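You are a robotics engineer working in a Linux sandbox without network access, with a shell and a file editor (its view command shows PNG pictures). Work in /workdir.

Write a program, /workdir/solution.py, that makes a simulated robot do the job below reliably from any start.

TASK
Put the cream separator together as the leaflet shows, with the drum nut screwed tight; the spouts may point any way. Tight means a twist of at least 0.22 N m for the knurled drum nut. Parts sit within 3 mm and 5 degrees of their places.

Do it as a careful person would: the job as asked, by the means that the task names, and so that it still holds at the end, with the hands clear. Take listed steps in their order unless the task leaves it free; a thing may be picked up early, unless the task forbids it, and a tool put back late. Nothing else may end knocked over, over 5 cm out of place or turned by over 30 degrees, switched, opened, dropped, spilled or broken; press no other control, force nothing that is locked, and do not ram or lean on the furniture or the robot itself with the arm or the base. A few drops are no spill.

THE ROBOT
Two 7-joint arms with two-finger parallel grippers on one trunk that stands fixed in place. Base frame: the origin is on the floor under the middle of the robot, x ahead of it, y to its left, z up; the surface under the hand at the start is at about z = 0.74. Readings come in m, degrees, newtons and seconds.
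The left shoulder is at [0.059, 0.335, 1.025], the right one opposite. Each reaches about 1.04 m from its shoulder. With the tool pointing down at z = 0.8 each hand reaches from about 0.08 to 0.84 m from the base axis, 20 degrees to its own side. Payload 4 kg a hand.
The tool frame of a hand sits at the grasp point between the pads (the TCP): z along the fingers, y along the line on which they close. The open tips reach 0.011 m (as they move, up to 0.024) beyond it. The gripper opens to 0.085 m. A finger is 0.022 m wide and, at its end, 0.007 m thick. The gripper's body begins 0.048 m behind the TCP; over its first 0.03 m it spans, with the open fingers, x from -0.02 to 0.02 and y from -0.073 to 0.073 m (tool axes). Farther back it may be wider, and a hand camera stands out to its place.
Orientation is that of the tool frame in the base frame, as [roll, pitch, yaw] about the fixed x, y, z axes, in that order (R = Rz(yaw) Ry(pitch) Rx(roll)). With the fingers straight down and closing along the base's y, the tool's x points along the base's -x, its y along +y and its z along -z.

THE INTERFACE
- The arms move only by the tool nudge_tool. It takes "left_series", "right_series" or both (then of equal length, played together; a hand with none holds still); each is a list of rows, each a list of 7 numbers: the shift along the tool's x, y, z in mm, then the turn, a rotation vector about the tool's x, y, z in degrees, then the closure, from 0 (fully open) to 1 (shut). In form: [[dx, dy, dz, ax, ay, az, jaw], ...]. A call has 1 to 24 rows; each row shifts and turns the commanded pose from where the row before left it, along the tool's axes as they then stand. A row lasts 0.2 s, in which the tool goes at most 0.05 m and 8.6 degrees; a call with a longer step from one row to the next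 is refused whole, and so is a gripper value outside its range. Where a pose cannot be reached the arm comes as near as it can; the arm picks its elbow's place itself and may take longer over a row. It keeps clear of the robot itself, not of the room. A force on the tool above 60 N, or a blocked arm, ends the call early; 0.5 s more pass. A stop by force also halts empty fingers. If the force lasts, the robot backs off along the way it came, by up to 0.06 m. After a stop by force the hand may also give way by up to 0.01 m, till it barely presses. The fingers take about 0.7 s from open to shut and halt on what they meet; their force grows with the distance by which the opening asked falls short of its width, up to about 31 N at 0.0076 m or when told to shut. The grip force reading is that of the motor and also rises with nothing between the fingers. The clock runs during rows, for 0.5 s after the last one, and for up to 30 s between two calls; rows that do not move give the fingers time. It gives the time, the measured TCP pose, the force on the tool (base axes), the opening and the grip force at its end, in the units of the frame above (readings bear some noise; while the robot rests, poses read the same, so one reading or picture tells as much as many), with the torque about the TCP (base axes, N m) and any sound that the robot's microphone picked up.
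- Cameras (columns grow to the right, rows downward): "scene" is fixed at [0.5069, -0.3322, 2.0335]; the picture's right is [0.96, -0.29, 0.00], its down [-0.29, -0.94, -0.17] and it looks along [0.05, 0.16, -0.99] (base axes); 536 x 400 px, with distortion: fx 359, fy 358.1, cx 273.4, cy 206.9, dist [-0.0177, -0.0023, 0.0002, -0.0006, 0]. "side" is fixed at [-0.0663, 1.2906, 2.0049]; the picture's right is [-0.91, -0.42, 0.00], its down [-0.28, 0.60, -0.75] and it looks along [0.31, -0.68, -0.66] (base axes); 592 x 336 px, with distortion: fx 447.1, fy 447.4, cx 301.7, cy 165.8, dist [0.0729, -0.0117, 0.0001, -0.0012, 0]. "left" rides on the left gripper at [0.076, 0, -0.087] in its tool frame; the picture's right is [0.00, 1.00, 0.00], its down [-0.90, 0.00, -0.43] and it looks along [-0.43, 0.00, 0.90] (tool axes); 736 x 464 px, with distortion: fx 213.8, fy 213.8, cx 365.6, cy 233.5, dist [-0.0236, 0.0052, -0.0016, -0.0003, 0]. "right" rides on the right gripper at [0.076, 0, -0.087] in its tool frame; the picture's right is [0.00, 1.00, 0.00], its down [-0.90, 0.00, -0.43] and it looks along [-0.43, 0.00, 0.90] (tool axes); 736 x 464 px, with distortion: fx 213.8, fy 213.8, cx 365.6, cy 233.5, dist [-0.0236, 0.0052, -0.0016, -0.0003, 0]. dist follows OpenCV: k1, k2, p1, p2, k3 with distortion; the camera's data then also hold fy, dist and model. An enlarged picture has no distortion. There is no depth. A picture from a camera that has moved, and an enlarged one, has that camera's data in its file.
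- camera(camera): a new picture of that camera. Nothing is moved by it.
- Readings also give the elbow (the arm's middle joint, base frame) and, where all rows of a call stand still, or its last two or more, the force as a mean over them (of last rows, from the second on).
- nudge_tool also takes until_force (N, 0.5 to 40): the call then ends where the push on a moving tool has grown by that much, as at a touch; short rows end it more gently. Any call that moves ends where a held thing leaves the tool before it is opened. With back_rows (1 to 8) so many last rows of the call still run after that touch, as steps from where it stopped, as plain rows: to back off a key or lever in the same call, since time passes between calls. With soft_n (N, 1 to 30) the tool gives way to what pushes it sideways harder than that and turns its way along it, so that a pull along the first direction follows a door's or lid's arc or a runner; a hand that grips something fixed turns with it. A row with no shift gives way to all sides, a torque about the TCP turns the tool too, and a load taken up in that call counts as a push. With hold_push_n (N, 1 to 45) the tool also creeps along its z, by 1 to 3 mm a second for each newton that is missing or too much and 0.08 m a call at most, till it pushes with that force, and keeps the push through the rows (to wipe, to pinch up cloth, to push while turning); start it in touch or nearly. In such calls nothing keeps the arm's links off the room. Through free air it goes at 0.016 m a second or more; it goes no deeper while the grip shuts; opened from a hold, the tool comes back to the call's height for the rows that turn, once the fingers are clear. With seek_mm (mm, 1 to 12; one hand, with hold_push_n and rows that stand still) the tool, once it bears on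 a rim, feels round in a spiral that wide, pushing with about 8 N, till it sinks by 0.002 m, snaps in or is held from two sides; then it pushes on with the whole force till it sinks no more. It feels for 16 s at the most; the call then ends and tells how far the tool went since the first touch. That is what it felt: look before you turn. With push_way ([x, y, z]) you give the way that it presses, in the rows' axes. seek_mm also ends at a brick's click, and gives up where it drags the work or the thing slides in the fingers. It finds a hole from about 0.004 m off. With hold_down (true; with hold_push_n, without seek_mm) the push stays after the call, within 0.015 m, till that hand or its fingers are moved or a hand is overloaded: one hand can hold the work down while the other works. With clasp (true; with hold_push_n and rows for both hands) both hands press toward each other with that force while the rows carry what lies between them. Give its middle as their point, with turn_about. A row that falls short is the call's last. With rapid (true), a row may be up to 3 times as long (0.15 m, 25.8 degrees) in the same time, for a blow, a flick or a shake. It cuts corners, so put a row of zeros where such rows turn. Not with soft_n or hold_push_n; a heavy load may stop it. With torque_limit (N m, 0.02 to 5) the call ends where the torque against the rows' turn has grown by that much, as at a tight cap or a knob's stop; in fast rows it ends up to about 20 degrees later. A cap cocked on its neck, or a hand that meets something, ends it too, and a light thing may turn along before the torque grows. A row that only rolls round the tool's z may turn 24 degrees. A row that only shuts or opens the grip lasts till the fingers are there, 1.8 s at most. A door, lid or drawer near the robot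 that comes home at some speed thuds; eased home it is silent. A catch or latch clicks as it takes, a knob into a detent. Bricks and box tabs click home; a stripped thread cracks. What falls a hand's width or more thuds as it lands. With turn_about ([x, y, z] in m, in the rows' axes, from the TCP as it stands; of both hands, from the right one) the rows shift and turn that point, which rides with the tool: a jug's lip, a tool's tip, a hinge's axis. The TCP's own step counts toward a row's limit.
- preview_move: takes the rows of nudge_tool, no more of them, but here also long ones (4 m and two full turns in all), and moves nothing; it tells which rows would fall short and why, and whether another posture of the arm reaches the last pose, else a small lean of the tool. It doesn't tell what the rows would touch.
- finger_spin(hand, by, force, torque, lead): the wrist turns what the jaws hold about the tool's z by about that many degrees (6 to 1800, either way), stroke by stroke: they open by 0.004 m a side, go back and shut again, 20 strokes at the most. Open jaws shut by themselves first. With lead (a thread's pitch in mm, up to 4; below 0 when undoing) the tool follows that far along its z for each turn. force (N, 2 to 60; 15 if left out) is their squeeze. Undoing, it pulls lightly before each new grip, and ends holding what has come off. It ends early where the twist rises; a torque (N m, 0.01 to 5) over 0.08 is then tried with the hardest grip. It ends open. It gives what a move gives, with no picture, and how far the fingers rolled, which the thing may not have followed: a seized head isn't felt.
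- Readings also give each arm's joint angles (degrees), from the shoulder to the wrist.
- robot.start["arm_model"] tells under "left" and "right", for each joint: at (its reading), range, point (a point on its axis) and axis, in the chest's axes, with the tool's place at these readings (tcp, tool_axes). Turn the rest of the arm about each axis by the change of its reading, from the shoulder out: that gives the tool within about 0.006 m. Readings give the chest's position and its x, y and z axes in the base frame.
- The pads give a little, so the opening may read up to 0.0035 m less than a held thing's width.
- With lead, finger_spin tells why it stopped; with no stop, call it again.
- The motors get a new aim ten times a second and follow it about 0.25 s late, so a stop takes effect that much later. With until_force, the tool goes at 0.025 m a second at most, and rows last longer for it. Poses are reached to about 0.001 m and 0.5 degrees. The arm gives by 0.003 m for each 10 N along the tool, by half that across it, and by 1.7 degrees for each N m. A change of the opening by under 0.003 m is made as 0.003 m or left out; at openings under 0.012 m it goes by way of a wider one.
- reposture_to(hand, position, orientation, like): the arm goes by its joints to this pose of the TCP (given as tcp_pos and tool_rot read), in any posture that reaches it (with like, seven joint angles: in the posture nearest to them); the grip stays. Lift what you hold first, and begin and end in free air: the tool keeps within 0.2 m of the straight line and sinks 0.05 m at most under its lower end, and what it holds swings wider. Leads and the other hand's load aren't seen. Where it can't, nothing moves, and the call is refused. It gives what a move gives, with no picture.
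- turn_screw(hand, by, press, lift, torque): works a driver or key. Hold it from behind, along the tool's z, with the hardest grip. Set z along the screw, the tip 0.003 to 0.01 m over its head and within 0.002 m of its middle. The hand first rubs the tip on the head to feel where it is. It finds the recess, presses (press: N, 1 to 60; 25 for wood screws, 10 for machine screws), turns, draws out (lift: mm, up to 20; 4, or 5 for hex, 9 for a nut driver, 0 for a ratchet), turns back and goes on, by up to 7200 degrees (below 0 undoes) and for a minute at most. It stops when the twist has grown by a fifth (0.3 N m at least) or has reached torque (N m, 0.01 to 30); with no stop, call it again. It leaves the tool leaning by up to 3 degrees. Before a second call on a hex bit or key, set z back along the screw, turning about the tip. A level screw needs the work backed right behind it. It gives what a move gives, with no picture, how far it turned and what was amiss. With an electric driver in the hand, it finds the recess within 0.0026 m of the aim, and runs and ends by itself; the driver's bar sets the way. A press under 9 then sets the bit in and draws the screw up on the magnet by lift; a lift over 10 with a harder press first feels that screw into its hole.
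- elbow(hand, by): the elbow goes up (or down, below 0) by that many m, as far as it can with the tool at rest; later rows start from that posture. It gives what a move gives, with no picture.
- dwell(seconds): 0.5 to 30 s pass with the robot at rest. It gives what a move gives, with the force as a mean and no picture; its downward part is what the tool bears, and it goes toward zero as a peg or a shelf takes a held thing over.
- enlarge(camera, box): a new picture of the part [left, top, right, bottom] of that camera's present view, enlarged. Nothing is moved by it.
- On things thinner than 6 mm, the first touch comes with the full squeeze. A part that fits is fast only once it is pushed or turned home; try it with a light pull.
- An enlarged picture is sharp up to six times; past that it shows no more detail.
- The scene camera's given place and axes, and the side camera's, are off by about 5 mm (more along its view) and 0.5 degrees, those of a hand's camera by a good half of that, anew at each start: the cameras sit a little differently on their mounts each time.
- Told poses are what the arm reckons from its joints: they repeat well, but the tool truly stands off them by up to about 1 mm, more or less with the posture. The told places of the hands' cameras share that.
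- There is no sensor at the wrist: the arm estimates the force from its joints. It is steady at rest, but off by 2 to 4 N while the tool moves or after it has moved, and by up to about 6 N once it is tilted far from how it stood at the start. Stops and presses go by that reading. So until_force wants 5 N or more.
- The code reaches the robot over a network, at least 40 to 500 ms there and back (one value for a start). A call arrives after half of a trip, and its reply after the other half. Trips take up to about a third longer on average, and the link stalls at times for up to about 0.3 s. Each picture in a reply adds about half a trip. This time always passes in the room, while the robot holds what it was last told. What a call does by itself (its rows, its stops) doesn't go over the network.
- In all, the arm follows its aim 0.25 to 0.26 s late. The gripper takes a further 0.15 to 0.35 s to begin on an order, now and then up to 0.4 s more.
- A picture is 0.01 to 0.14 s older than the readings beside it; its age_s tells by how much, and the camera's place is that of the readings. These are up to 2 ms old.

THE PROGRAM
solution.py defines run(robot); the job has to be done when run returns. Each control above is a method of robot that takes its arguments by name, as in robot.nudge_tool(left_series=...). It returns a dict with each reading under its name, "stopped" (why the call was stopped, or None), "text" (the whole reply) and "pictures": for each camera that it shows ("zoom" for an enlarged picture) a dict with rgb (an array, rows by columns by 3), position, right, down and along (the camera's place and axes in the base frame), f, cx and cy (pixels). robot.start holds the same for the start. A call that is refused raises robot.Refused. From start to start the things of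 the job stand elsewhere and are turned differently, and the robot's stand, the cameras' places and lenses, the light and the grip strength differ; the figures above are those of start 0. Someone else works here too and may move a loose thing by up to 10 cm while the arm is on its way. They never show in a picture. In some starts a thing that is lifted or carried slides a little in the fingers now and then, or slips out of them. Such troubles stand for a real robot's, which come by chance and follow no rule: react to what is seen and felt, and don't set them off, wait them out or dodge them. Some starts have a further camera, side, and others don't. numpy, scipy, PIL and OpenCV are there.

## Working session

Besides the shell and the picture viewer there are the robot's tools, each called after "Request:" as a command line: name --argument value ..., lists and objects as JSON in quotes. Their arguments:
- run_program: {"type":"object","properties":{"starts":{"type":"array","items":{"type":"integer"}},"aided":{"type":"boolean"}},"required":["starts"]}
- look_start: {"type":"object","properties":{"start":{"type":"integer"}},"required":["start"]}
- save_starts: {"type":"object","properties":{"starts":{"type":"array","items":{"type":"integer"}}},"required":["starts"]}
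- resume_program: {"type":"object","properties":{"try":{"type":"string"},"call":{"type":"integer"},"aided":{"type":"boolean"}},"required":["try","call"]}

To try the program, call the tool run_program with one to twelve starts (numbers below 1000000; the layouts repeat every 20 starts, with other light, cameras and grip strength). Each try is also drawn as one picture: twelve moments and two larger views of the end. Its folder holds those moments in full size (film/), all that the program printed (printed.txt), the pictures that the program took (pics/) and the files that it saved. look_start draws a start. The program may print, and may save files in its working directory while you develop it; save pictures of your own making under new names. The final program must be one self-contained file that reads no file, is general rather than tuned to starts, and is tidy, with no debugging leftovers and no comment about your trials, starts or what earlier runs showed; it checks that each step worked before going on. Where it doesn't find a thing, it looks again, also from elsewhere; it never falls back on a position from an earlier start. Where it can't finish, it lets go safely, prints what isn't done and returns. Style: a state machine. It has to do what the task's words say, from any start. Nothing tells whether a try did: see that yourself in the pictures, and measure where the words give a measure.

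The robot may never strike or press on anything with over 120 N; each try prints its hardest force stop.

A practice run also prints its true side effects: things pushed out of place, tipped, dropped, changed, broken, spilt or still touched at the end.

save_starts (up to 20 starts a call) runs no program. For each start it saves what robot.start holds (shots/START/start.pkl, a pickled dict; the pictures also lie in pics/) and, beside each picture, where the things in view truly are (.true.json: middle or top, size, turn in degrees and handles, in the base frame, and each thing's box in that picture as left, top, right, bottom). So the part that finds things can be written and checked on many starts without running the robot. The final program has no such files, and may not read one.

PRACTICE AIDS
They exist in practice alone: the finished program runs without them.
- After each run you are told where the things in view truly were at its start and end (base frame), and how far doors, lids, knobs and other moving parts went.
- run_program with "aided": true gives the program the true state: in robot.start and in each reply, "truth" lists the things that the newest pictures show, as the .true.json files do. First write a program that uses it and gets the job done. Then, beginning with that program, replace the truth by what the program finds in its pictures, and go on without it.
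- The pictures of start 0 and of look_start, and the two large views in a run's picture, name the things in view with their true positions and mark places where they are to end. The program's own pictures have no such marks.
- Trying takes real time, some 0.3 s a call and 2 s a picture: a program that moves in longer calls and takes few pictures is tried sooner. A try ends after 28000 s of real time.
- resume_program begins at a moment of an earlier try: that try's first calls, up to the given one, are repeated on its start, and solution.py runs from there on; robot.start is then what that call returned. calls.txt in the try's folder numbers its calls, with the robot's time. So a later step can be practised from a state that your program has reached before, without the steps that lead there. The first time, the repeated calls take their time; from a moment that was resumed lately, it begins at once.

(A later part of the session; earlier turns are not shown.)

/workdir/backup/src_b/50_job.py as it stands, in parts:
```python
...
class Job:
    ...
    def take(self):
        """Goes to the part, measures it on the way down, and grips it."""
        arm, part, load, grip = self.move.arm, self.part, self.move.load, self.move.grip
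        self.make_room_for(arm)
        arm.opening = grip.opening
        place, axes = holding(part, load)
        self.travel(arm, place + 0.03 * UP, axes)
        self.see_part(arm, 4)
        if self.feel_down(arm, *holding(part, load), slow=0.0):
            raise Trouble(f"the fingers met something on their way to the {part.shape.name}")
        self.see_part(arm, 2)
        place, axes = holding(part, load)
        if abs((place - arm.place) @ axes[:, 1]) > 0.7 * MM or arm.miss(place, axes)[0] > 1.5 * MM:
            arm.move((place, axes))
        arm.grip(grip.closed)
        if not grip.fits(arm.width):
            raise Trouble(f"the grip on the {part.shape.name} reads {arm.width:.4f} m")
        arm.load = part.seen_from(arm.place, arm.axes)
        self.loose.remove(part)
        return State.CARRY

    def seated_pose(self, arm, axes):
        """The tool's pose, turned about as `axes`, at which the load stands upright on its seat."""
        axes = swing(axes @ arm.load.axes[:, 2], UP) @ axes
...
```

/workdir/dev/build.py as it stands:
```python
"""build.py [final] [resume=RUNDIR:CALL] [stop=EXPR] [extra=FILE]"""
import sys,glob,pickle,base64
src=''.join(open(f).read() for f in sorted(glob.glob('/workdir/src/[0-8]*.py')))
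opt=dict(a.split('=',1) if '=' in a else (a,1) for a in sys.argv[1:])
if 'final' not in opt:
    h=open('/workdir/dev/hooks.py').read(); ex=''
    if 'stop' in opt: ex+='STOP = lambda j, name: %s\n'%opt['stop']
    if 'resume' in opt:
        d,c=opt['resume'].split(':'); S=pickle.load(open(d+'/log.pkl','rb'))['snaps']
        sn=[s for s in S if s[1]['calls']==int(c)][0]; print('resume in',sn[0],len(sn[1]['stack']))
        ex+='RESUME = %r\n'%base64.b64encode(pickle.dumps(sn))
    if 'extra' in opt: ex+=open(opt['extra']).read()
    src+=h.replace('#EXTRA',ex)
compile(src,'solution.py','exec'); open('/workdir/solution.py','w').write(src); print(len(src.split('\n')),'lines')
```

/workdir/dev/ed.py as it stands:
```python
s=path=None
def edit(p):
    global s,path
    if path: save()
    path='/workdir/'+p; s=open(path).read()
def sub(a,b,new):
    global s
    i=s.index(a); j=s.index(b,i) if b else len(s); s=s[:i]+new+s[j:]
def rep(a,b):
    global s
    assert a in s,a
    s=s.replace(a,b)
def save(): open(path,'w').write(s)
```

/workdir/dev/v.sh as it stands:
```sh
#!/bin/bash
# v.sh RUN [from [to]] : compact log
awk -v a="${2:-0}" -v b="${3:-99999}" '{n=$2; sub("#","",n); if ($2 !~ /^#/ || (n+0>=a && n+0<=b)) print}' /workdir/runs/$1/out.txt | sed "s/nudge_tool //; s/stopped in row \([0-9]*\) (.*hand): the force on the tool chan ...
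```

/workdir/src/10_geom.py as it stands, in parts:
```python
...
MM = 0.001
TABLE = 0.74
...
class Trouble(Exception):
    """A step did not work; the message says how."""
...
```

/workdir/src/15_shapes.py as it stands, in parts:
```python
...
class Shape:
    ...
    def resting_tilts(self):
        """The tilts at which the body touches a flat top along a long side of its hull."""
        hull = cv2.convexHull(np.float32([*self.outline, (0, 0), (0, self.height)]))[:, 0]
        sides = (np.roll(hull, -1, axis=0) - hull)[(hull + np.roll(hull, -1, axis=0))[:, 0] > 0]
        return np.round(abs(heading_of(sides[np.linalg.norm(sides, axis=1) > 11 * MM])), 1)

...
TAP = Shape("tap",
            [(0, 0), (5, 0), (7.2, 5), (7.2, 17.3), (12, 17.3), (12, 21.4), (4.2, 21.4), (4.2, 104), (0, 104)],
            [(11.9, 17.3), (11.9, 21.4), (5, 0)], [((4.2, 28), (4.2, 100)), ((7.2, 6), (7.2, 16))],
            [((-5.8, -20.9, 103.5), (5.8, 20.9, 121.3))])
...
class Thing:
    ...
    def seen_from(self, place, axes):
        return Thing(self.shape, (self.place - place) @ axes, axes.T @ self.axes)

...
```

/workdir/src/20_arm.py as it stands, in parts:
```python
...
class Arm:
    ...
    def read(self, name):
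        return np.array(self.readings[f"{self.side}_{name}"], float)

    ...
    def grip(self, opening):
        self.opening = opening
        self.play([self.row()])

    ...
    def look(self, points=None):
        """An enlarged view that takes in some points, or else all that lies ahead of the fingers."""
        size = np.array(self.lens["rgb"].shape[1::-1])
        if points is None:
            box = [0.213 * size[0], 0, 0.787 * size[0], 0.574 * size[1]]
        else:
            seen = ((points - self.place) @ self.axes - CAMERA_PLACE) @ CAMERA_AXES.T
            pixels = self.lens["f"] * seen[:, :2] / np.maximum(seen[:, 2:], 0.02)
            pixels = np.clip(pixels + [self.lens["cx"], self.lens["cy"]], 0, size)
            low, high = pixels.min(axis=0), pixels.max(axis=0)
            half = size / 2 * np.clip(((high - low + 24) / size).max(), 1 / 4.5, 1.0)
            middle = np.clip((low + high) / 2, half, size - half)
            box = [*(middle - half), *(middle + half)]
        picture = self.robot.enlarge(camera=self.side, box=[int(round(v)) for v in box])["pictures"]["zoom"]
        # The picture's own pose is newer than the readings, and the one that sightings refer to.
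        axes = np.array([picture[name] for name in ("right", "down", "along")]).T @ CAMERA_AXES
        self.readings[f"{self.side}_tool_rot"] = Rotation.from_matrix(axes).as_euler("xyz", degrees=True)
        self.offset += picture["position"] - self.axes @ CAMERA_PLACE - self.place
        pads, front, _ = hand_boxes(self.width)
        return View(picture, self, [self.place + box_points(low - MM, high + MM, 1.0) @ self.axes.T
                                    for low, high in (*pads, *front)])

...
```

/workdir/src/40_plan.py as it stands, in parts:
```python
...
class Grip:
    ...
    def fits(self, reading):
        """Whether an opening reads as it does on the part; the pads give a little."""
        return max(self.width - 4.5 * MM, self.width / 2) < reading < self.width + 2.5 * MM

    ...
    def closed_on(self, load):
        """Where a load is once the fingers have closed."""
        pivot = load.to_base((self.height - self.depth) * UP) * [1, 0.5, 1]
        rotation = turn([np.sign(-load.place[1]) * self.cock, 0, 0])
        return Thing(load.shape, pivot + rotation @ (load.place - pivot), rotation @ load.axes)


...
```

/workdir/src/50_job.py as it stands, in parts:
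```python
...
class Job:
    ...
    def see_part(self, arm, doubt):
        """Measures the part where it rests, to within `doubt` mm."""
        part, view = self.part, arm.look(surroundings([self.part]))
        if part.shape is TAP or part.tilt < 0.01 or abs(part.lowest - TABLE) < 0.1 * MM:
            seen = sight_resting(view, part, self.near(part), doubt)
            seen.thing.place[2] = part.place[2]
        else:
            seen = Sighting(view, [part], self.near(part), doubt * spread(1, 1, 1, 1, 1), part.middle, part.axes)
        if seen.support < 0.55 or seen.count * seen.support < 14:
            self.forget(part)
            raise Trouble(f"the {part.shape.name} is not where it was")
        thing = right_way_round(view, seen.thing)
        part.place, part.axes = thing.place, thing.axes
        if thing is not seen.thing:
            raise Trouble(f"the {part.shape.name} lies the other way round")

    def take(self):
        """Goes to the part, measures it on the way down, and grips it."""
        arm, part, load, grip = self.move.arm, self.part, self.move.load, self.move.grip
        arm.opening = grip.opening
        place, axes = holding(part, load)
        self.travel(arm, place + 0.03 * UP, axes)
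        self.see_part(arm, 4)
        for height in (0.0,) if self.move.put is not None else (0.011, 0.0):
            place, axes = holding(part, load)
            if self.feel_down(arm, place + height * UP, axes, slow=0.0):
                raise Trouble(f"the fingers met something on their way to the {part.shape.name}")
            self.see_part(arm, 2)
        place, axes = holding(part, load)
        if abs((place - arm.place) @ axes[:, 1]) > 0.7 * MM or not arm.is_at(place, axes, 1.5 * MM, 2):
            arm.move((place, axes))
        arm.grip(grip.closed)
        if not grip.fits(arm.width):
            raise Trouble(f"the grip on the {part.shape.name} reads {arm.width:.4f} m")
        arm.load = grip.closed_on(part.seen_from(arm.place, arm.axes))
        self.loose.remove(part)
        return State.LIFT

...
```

View /workdir/dev/o.png

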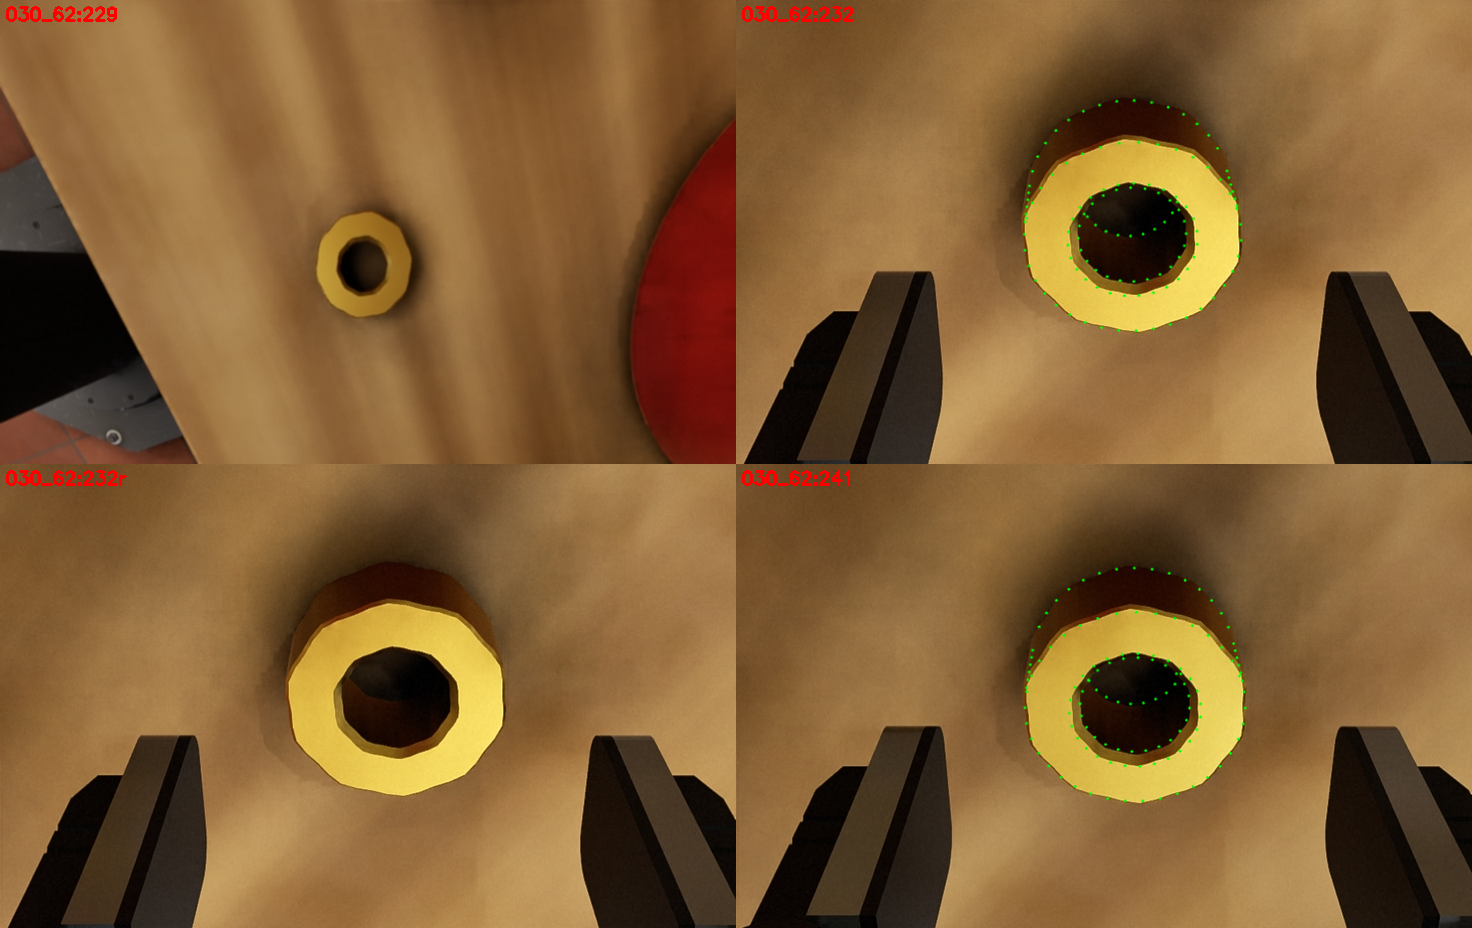

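```bash
cd /workdir && python3 - <<'E'
exec(open('dev/ed.py').read())
edit('src/20_arm.py')
rep("""            half = size / 2 * np.clip(((high - low + 24) / size).max(), 1 / 4.5, 1.0)
""","""            finest = max(0.26 * MM * self.lens["f"] / np.median(seen[:, 2]), 1 / 4.5)
            half = size / 2 * min(max(*(high - low + 24) / size, finest), 1.0)
""")
edit('src/50_job.py')
rep("if part.shape is TAP or part.tilt < 0.01 or abs(part.lowest - TABLE) < 0.1 * MM:","if part.shape is TAP or abs(part.shape.resting_tilts() - part.tilt).min() < 0.2:")
save()
E
python3 dev/build.py resume=runs/023_start62:225 "stop=len(j.stack)>13 or j.setbacks>4"
```

```text
resume in SEARCH 13
2234 lines
```

Request:
resume_program --try "023_start62" --call 225

```text
start 62: the program ran to its end; ended at 782 s after 141 calls; force stops 0; side effects: none; picture: runs/031_start62/film.png
truly, at the start (base frame, m): separator motor base middle [0.58, -0.15, 0.796], turned -90.0 degrees; drum base middle [0.377, -0.012, 0.787], turned -94.0 degrees; brass distributor middle [0.407, -0.098, 0.768], turned -92.0 degrees; cone disc middle [0.436, 0.281, 0.771], turned -61.0 degrees; cone disc middle [0.479, 0.204, 0.771], turned -61.0 degrees; cone disc middle [0.522, 0.127, 0.771], turned -61.0 degrees; cone disc middle [0.513, 0.323, 0.771], turned -61.0 degrees; cone disc middle [0.556, 0.247, 0.771], turned -61.0 degrees; cone disc middle [0.599, 0.17, 0.771], turned -61.0 degrees; cone disc middle [0.59, 0.366, 0.771], turned -61.0 degrees; cone disc middle [0.633, 0.289, 0.771], turned -61.0 degrees; blue parting cone middle [0.675, 0.212, 0.776], turned -61.0 degrees; drum hood middle [0.39, -0.225, 0.774], turned 105.0 degrees; white skim spout middle [0.399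, -0.388, 0.756], turned 175.0 degrees; yellow cream spout middle [0.596, -0.33, 0.756], turned 91.0 degrees; float chamber middle [0.602, -0.482, 0.774], turned -95.0 degrees
truly, at the end (base frame, m): separator motor base middle [0.58, -0.15, 0.796], turned -90.0 degrees; drum base middle [0.58, -0.15, 0.875], turned -94.0 degrees; drum hood middle [0.581, -0.15, 0.875], turned 104.0 degrees; white skim spout middle [0.399, -0.388, 0.756], turned 175.0 degrees; yellow cream spout middle [0.596, -0.33, 0.756], turned 91.0 degrees; float chamber middle [0.602, -0.482, 0.774], turned -95.0 degrees; orange float middle [0.471, 0.013, 0.751], turned -81.0 degrees; milk hopper middle [0.83, -0.407, 0.79], turned 174.0 degrees; black tap key middle [0.817, -0.025, 0.75], turned -21.0 degrees; knurled drum nut middle [0.58, -0.15, 0.917], turned 31.0 degrees; tap key stand middle [0.64, 0.0, 0.753], turned -90.0 degrees
stack 14
```

```bash
cd /workdir && dev/v.sh 031_start62 0 275 | cut -c1-170; python3 dev/build.py resume=runs/023_start67:122 "stop=len(j.stack)>6 or j.setbacks>6"
```

```text
 464.5 #225 == SEARCH 13 
 466.7 #226 . r n=7 p=[424.2 -117.8 982.4] f=[1.1 2.3 -0.6] w=44.0 j=[22 19 -10 96 3 65 -33] 
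 473.9 #228 . r n=13 p=[381. -2.8 867.7] f=[0.9 1.9 0.5] w=44.0 j=[49 32 6 99 -3 50 -113] 
 473.9 #229 missing [] cpu 6.3
 473.9 #229 drum nut [406 -74 756] t180
 473.9 #229 == CHOOSE 13 
 473.9 #229 == TAKE 13 drum nut at [406.45 -73.64 755.73] tilt 180 left cost 6.00 lean -0 take -48 w34 h8 RESCUE
 484.3 #230 . r n=24 p=[332.7 -479.2 1118.2] f=[0.9 2.6 0.2] w=44.0 j=[0 -1 29 94 0 87 -3] 
 485.2 #231 . r n=1 p=[331.9 -500.5 1128.1] f=[0.6 0.4 -1.1] w=44.0 j=[-2 0 31 91 0 89 3] 
 491.1 #232 . l n=22 p=[405.7 -74.9 797.] f=[-1.1 -0.4 0.4] w=51.3 j=[55 46 10 87 -9 48 6] 
 491.1 #233 see drum nut 1 sup 0.64 n 80 [0.57 -1.22 -0.19 0. 0. 0.]
 493.6 #234 . l n=3 U8 p=[407.7 -74.9 777.8] f=[0.2 0.3 0.] w=51.3 j=[54 48 9 88 -10 46 6] 
 493.6 #235 see drum nut 1 sup 0.66 n 82 [-0.14 0.41 -0.25 0. 0. 0.]
 495.5 #236 . l n=3 U8 p=[407.3 -74.2 766.6] f=[-0.4 -0.7 0.2] w=51.3 j=[55 49 9 88 -10 44 6] 
 495.5 #237 see drum nut 1 sup 0.65 n 81 [0.09 -0.07 -0.22 0. 0. 0.]
 497.9 #238 . l n=1 p=[407.3 -74.2 766.2] f=[-0.2 -0.9 -0.4] w=34.0 j=[55 49 9 88 -10 44 6] 
 497.9 #238 == LIFT 13 
 499.4 #239 . l n=4 p=[407.6 -74.8 778.4] f=[-0.5 -1.8 -2.] w=34.0 j=[55 48 9 88 -9 46 6] 
 499.4 #239 == SET_DOWN 13 
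 499.4 #240 see drum nut 1 sup 0.64 n 65 [-0.09 0.08 -0.16 1.53 -0.76 0.01]
 499.4 #240 see drum nut 1 sup 0.62 n 63 [-0.46 0.06 0.19 0.92 -0.36 0.]
 499.4 #240 see drum nut 1 sup 0.65 n 64 [-0.01 0.09 -0.27 1.79 -0.75 -0.03]
 499.4 #240 == HAND_OVER 13 left cost 0.0 spot [641.5 114.95 935.09] tool z [-0.03 -0.99 -0.15]
 507.2 #241 . l n=24 p=[560.3 82.2 902.3] f=[-0.5 -5. -1.2] w=34.0 j=[-6 60 -4 81 -64 84 12] 
 509.1 #242 . l n=5 p=[640.9 125.3 936.1] f=[-0.5 -6. -1.1] w=34.0 j=[-13 64 -6 72 -72 88 13] 
 515.2 #243 . r n=24 p=[636.2 -13.7 954.1] f=[0.2 -1.2 1.1] w=52.1 j=[-1 68 -6 60 -73 91 80] 
 516.1 #244 . r n=1 p=[660. -2.2 940.4] f=[-0.2 -0.9 3.2] w=52.1 j=[0 73 -6 53 -76 91 83] 
 516.1 #245 see drum nut 1 sup 0.85 n 52 [-0.28 -0.21 -1.11 0.34 0.72 0.]
 519.7 #246 . r n=7 U8 p=[650.2 58.7 937.5] f=[1.1 -0.8 0.4] w=52.1 j=[4 74 -8 52 -77 87 84] 
 519.7 #247 see drum nut 1 sup 0.70 n 43 [-0.31 0.43 -0.25 -0.46 0.14 0.]
 522.0 #248 . r n=3 U8 p=[644.5 86.9 935.1] f=[0.2 -1.3 2.7] w=52.1 j=[7 73 -9 54 -78 84 83] 
 522.0 #249 see drum nut 1 sup 0.80 n 49 [-0.05 0.13 -0.06 -0.22 0.22 0.]
 523.2 #250 . r n=1 U8 p=[644.3 88.1 934.9] f=[0.8 -1.9 1.3] w=52.1 j=[7 73 -9 53 -77 84 83] 
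 525.2 #251 . r n=1 p=[644.3 87.9 934.8] f=[0.8 -2. 1.5] w=33.2 j=[7 73 -9 53 -77 84 83] 
 526.6 #252 . l n=1 p=[640.8 125.2 936.3] f=[0. -4.8 -1.2] w=52.1 j=[-13 64 -6 72 -72 88 13] 
 529.1 #253 . l n=9 p=[643.5 214.8 949.9] f=[-0.6 -6.4 1.1] w=52.1 j=[-20 65 -5 65 -67 96 10] 
 529.1 #253 == SET_DOWN 13 
 529.1 #254 see drum nut 1 sup 0.75 n 36 [-0.22 0.13 0.4 0.22 -0.33 -0.09]
 529.1 #254 see drum nut 1 sup 0.71 n 34 [-0.3 0.13 0.5 0.22 -0.35 -0.12]
 529.1 #254 see drum nut 1 sup 0.71 n 34 [-0.29 0.13 0.49 0.17 -0.35 -0.2]
 529.1 #254 == LAY 13 right cost 0.3 spot [380. 40. 740.] tool z [-0.24 -0.24 -0.94]
 535.3 #255 . l n=21 p=[328.2 499.4 1129.5] f=[0.6 0.2 -1.1] w=52.1 j=[-18 0 14 91 0 89 3] 
 540.8 #256 . r n=24 p=[361.9 37.4 786.1] f=[1.3 2.1 0.7] w=32.7 j=[56 57 24 74 -28 79 20] 
 541.9 #257 . r n=2 p=[385.5 44.4 784.2] f=[3. 1.8 1.3] w=32.7 j=[63 58 30 72 -24 77 14] 
 541.9 #258 see drum nut 1 sup 0.98 n 47 [-0.34 -0.05 0.45 -0.16 -0.09 0.06]
 544.8 #259 . r n=9 U8 p=[386.4 44. 768.3] f=[0.9 1.7 3.7] w=32.7 j=[62 59 29 72 -24 76 14] 
 546.2 #260 . r n=1 p=[386.3 43.8 767.4] f=[2.5 2.7 -0.4] w=52.1 j=[62 60 29 72 -24 76 14] 
 547.3 #261 . r n=2 p=[385.3 44.1 801.5] f=[2.3 1.6 1.1] w=52.1 j=[62 56 29 71 -23 79 14] 
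 547.3 #261 == CHOOSE 13 
 547.3 #261 == TAKE 13 drum nut at [380. 40. 740.] tilt 0 right cost 0.17 lean 0 take 30 w34 h12 put 20
 549.6 #262 . r n=7 p=[382.3 39. 796.6] f=[1. 2.3 0.3] w=52.1 j=[70 45 34 97 -32 48 8] 
 549.6 #263 see drum nut 1 sup 0.93 n 57 [0.82 0.16 -0.28 0. 0. 0.]
 552.2 #264 . r n=4 U8 p=[381. 40.5 765.3] f=[1.6 1.7 0.2] w=52.1 j=[68 48 31 98 -34 43 10] 
 552.2 #265 see drum nut 1 sup 0.84 n 51 [-0.34 -0.29 -0.38 0. 0. 0.]
 553.6 #266 . r n=1 p=[382.3 40.1 765.6] f=[0.4 2.4 0.1] w=52.1 j=[68 48 31 98 -34 44 10] 
 555.1 #267 . r n=1 p=[382.2 39.3 765.5] f=[-0.2 1.5 -0.3] w=34.0 j=[68 48 31 98 -34 44 10] 
 555.1 #267 == LIFT 13 
 556.6 #268 . r n=4 p=[381.7 39.5 778.] f=[1.7 2.5 1.6] w=34.0 j=[68 47 32 97 -33 46 9] 
 556.6 #268 == CARRY 13 
 560.4 #269 . r n=15 p=[581.4 -149.7 963.3] f=[0.7 2.6 -0.6] w=34.0 j=[39 40 40 71 -25 78 19] 
 560.4 #269 == FIT 13 
 560.4 #270 see drum nut 1 sup 0.76 n 37 [0.84 0.49 -0.48 0.33 -1.08 0.01]
 560.4 #270 see drum hood 13 sup 0.90 n 206 [-1.01 1.01 -0.56 0. 0. 0.]
 562.6 #271 . r n=4 U8 p=[579.7 -148.5 952.6] f=[1.2 1.1 -0.1] w=34.0 j=[40 40 40 74 -25 74 19] 
 562.6 #272 see drum nut 1 sup 0.76 n 37 [0.25 0.02 -0.23 -0.07 0.2 0.]
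 562.6 #272 see drum hood 13 sup 0.94 n 191 [-0.11 -0.04 -0.48 0. 0. 0.]
 565.0 #273 . r n=11 U8 p=[579.7 -149.1 946.5] f=[1.1 1.4 0.8] w=34.0 j=[40 40 40 74 -26 74 20] TOUCH6
 565.0 #273 == SCREW 13 
 568.7 #274 . r n=11 {'torque_limit': 0.3} p=[579.6 -147.6 946.2] f=[3.4 2.1 0.1] w=34.0 j=[49 47 60 74 -39 81 -56] 
 570.0 #275 . r n=1 p=[579.3 -147.7 944.9] f=[1.1 1.3 -0.3] w=44.0 j=[48 47 60 74 -40 81 -56] 
resume in SEARCH 6
2234 lines
```

Request:
resume_program --try "023_start67" --call 122

```text
start 67: the program ran to its end; ended at 308 s after 33 calls; force stops 0; side effects: none; picture: runs/032_start67/film.png
truly, at the start (base frame, m): separator motor base middle [0.503, -0.212, 0.796], turned 175.0 degrees; drum base middle [0.419, -0.02, 0.787], turned -99.0 degrees; brass distributor middle [0.321, -0.163, 0.768], turned -146.0 degrees; cone disc middle [0.465, 0.303, 0.771], turned -101.0 degrees; cone disc middle [0.448, 0.216, 0.771], turned -101.0 degrees; cone disc middle [0.431, 0.13, 0.771], turned -101.0 degrees; cone disc middle [0.551, 0.286, 0.771], turned -101.0 degrees; cone disc middle [0.534, 0.2, 0.771], turned -101.0 degrees; cone disc middle [0.518, 0.113, 0.771], turned -101.0 degrees; cone disc middle [0.637, 0.27, 0.771], turned -101.0 degrees; cone disc middle [0.621, 0.183, 0.771], turned -101.0 degrees; blue parting cone middle [0.604, 0.097, 0.776], turned -101.0 degrees; drum hood middle [0.322, -0.29, 0.774], turned -78.0 degrees; white skim spout middle [0.354, -0.505, 0.756], turned 37.0 degrees; yellow cream spout middle [0.575, -0.418, 0.756], turned 94.0 degrees; float chamber middle [0.556, -0.602, 0.774], turned -88.0 degrees
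truly, at the end (base frame, m): separator motor base middle [0.503, -0.212, 0.796], turned 175.0 degrees; drum base middle [0.503, -0.212, 0.876], turned -96.0 degrees; brass distributor middle [0.503, -0.211, 0.869], turned -146.0 degrees; cone disc middle [0.465, 0.303, 0.771], turned -101.0 degrees; cone disc middle [0.448, 0.216, 0.771], turned -101.0 degrees; cone disc middle [0.504, -0.211, 0.856], turned -99.0 degrees; cone disc middle [0.551, 0.286, 0.771], turned -101.0 degrees; cone disc middle [0.503, -0.211, 0.864], turned -178.0 degrees; cone disc middle [0.504, -0.21, 0.852], turned -105.0 degrees; cone disc middle [0.637, 0.27, 0.771], turned -101.0 degrees; cone disc middle [0.504, -0.212, 0.86], turned -110.0 degrees; blue parting cone middle [0.604, 0.097, 0.776], turned -101.0 degrees; drum hood middle [0.322, -0.29, 0.774], turned -78.0 degrees; white skim spout middle [0.354, -0.505, 0.756], turned 37.0 degrees; yellow cream spout middle [0.575, -0.418, 0.756], turned 94.0 degrees; float chamber middle [0.556, -0.602, 0.774], turned -88.0 degrees
stack 7
```

```bash
cd /workdir && dev/v.sh 032_start67 0 150 | cut -c1-170
```

```text
 242.7 #122 == SEARCH 6 
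 245.8 #123 . l n=12 p=[368.4 -41.8 982.9] f=[0.7 -0.3 -2.5] w=66.9 j=[60 27 15 84 -7 70 -44] 
 252.9 #125 . l n=12 p=[403.5 35. 879.8] f=[1.4 0. 0.4] w=66.9 j=[39 30 -1 99 0 51 30] 
 252.9 #126 missing [] cpu 8.1
 252.9 #126 cone disc [430 -36 740]
 252.9 #126 == CHOOSE 6 
 252.9 #126 == TAKE 6 cone disc at [429.65 -35.64 739.77] tilt 0 right cost 1.59 lean -0 take 39 w10 h16 RESCUE
 262.2 #127 . l n=18 p=[330.6 501.4 1131.1] f=[1.3 -0.8 -1.4] w=66.9 j=[0 0 33 91 0 89 3] 
 268.4 #128 . r n=20 p=[421. -25.5 805.4] f=[0.1 2.3 -1.7] w=21.3 j=[20 44 -31 99 30 46 -26] 
 268.4 #129 see cone disc 1 sup 0.95 n 96 [1.19 -0.24 0.61 0. 0. 0.]
 270.3 #130 . r n=3 U8 p=[420.3 -24.6 785.9] f=[2.2 2. -1.2] w=21.3 j=[21 46 -30 99 31 44 -27] 
 270.3 #131 see cone disc 1 sup 0.94 n 84 [0.07 -0.22 0.77 0. 0. 0.]
 271.9 #132 . r n=3 U8 p=[420.9 -24.8 774.1] f=[2.3 2. -0.5] w=21.3 j=[22 46 -29 100 32 41 -28] 
 271.9 #133 see cone disc 1 sup 0.95 n 72 [-0.02 0.07 0.55 0. 0. 0.]
 273.3 #134 . r n=1 p=[423.4 -25.3 780.3] f=[2.9 1. 9.1] w=9.6 j=[22 46 -29 100 32 42 -28] 
 273.3 #134 == LIFT 6 
 275.5 #135 . r n=4 p=[420.5 -24.7 786.4] f=[0.7 1.9 -1.6] w=9.6 j=[22 45 -29 100 31 43 -28] 
 275.5 #135 == SET_DOWN 6 
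 275.5 #136 see cone disc 1 sup 0.87 n 54 [1.29 2.26 -8.08 1.44 0.18 -0.53]
 275.5 #136 == LAY 6 right cost 0.6 spot [518.79 113.16 763.] tool z [-0.09 0.35 -0.93]
 278.8 #137 . r n=10 p=[516.5 119.6 866.7] f=[1.2 1.8 -0.4] w=9.6 j=[18 54 -38 69 13 54 -32] 
 278.8 #138 see cone disc 1 sup 0.92 n 57 [-0.04 0.01 -0.02 -0.04 -0.12 0.03]
 278.8 #138 see peg 1 sup 0.68 n 23 [0.8 -0.72 -0.09 0. 0. 0.]
 283.0 #139 . r n=11 U8 p=[517.3 117.6 808.2] f=[1.7 2. -0.3] w=9.6 j=[18 58 -36 72 14 47 -31] 
 284.4 #140 . r n=1 p=[517.7 117.7 809.4] f=[1.4 2.3 2.3] w=21.3 j=[18 58 -36 72 14 48 -31] 
 285.4 #141 . r n=2 p=[516.7 117.5 843.7] f=[1.3 1.4 -0.1] w=21.3 j=[18 56 -36 70 13 51 -31] 
 285.4 #141 == CHOOSE 6 
 285.4 #141 == TAKE 6 cone disc at [519.59 112.44 763.] tilt 0 right cost 1.57 lean 0 take 30 w57 h0 put 30
 288.4 #142 . r n=6 p=[518.6 112.7 820.3] f=[1. 0.6 -0.3] w=73.2 j=[33 59 -27 57 25 69 -28] 
 288.4 #143 see cone disc 1 sup 0.95 n 116 [-0.63 1.74 0.66 0. 0. 0.]
 291.3 #144 . r n=5 U8 p=[517.4 114.4 776.9] f=[0.1 2.2 0.2] w=73.2 j=[33 63 -28 59 27 64 -29] 
 291.3 #145 see cone disc 1 sup 0.93 n 95 [-0.06 0.06 0.26 0. 0. 0.]
 293.3 #146 . r n=1 p=[518.2 114.7 777.3] f=[-0.8 1.8 2.7] w=57.6 j=[33 63 -28 58 27 65 -29] 
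 293.3 #146 == LIFT 6 
 294.7 #147 . r n=4 p=[517.9 113.9 788.8] f=[2.6 1.8 -0.6] w=57.6 j=[33 62 -28 58 27 66 -28] 
 294.7 #147 == CARRY 6 
 300.1 #148 . r n=24 p=[503. -211.4 960.4] f=[1.1 2.4 -0.2] w=57.6 j=[-9 29 -36 90 18 66 -1] 
 300.1 #148 == FIT 6 
 300.1 #149 see cone disc 1 sup 0.91 n 87 [0.35 0.36 -0.47 -0.29 -0.55 -0.01]
 300.1 #149 see cone disc 6 sup 0.83 n 311 [1.47 0.42 -0.05 0. 0. 0.]
 303.1 #150 . r n=5 U8 p=[503.1 -210.9 915.1] f=[0.8 0.3 -0.2] w=57.6 j=[-7 32 -34 94 20 60 -3] 
```

```bash
cd /workdir && python3 - <<'E'
exec(open('dev/ed.py').read())
edit('src/50_job.py')
rep("""        arm.grip(grip.closed)
        if not grip.fits(arm.width):
            raise Trouble(f"the grip on the {part.shape.name} reads {arm.width:.4f} m")
        arm.load = grip.closed_on(part.seen_from(arm.place, arm.axes))
""","""        load = part.seen_from(arm.place, arm.axes)
        arm.grip(grip.closed)
        if not grip.fits(arm.width):
            raise Trouble(f"the grip on the {part.shape.name} reads {arm.width:.4f} m")
        arm.load = grip.closed_on(load)
""")
save()
E
mkdir -p backup/src_c && cp src/* backup/src_c/ && python3 dev/build.py
```

```text
2233 lines
```

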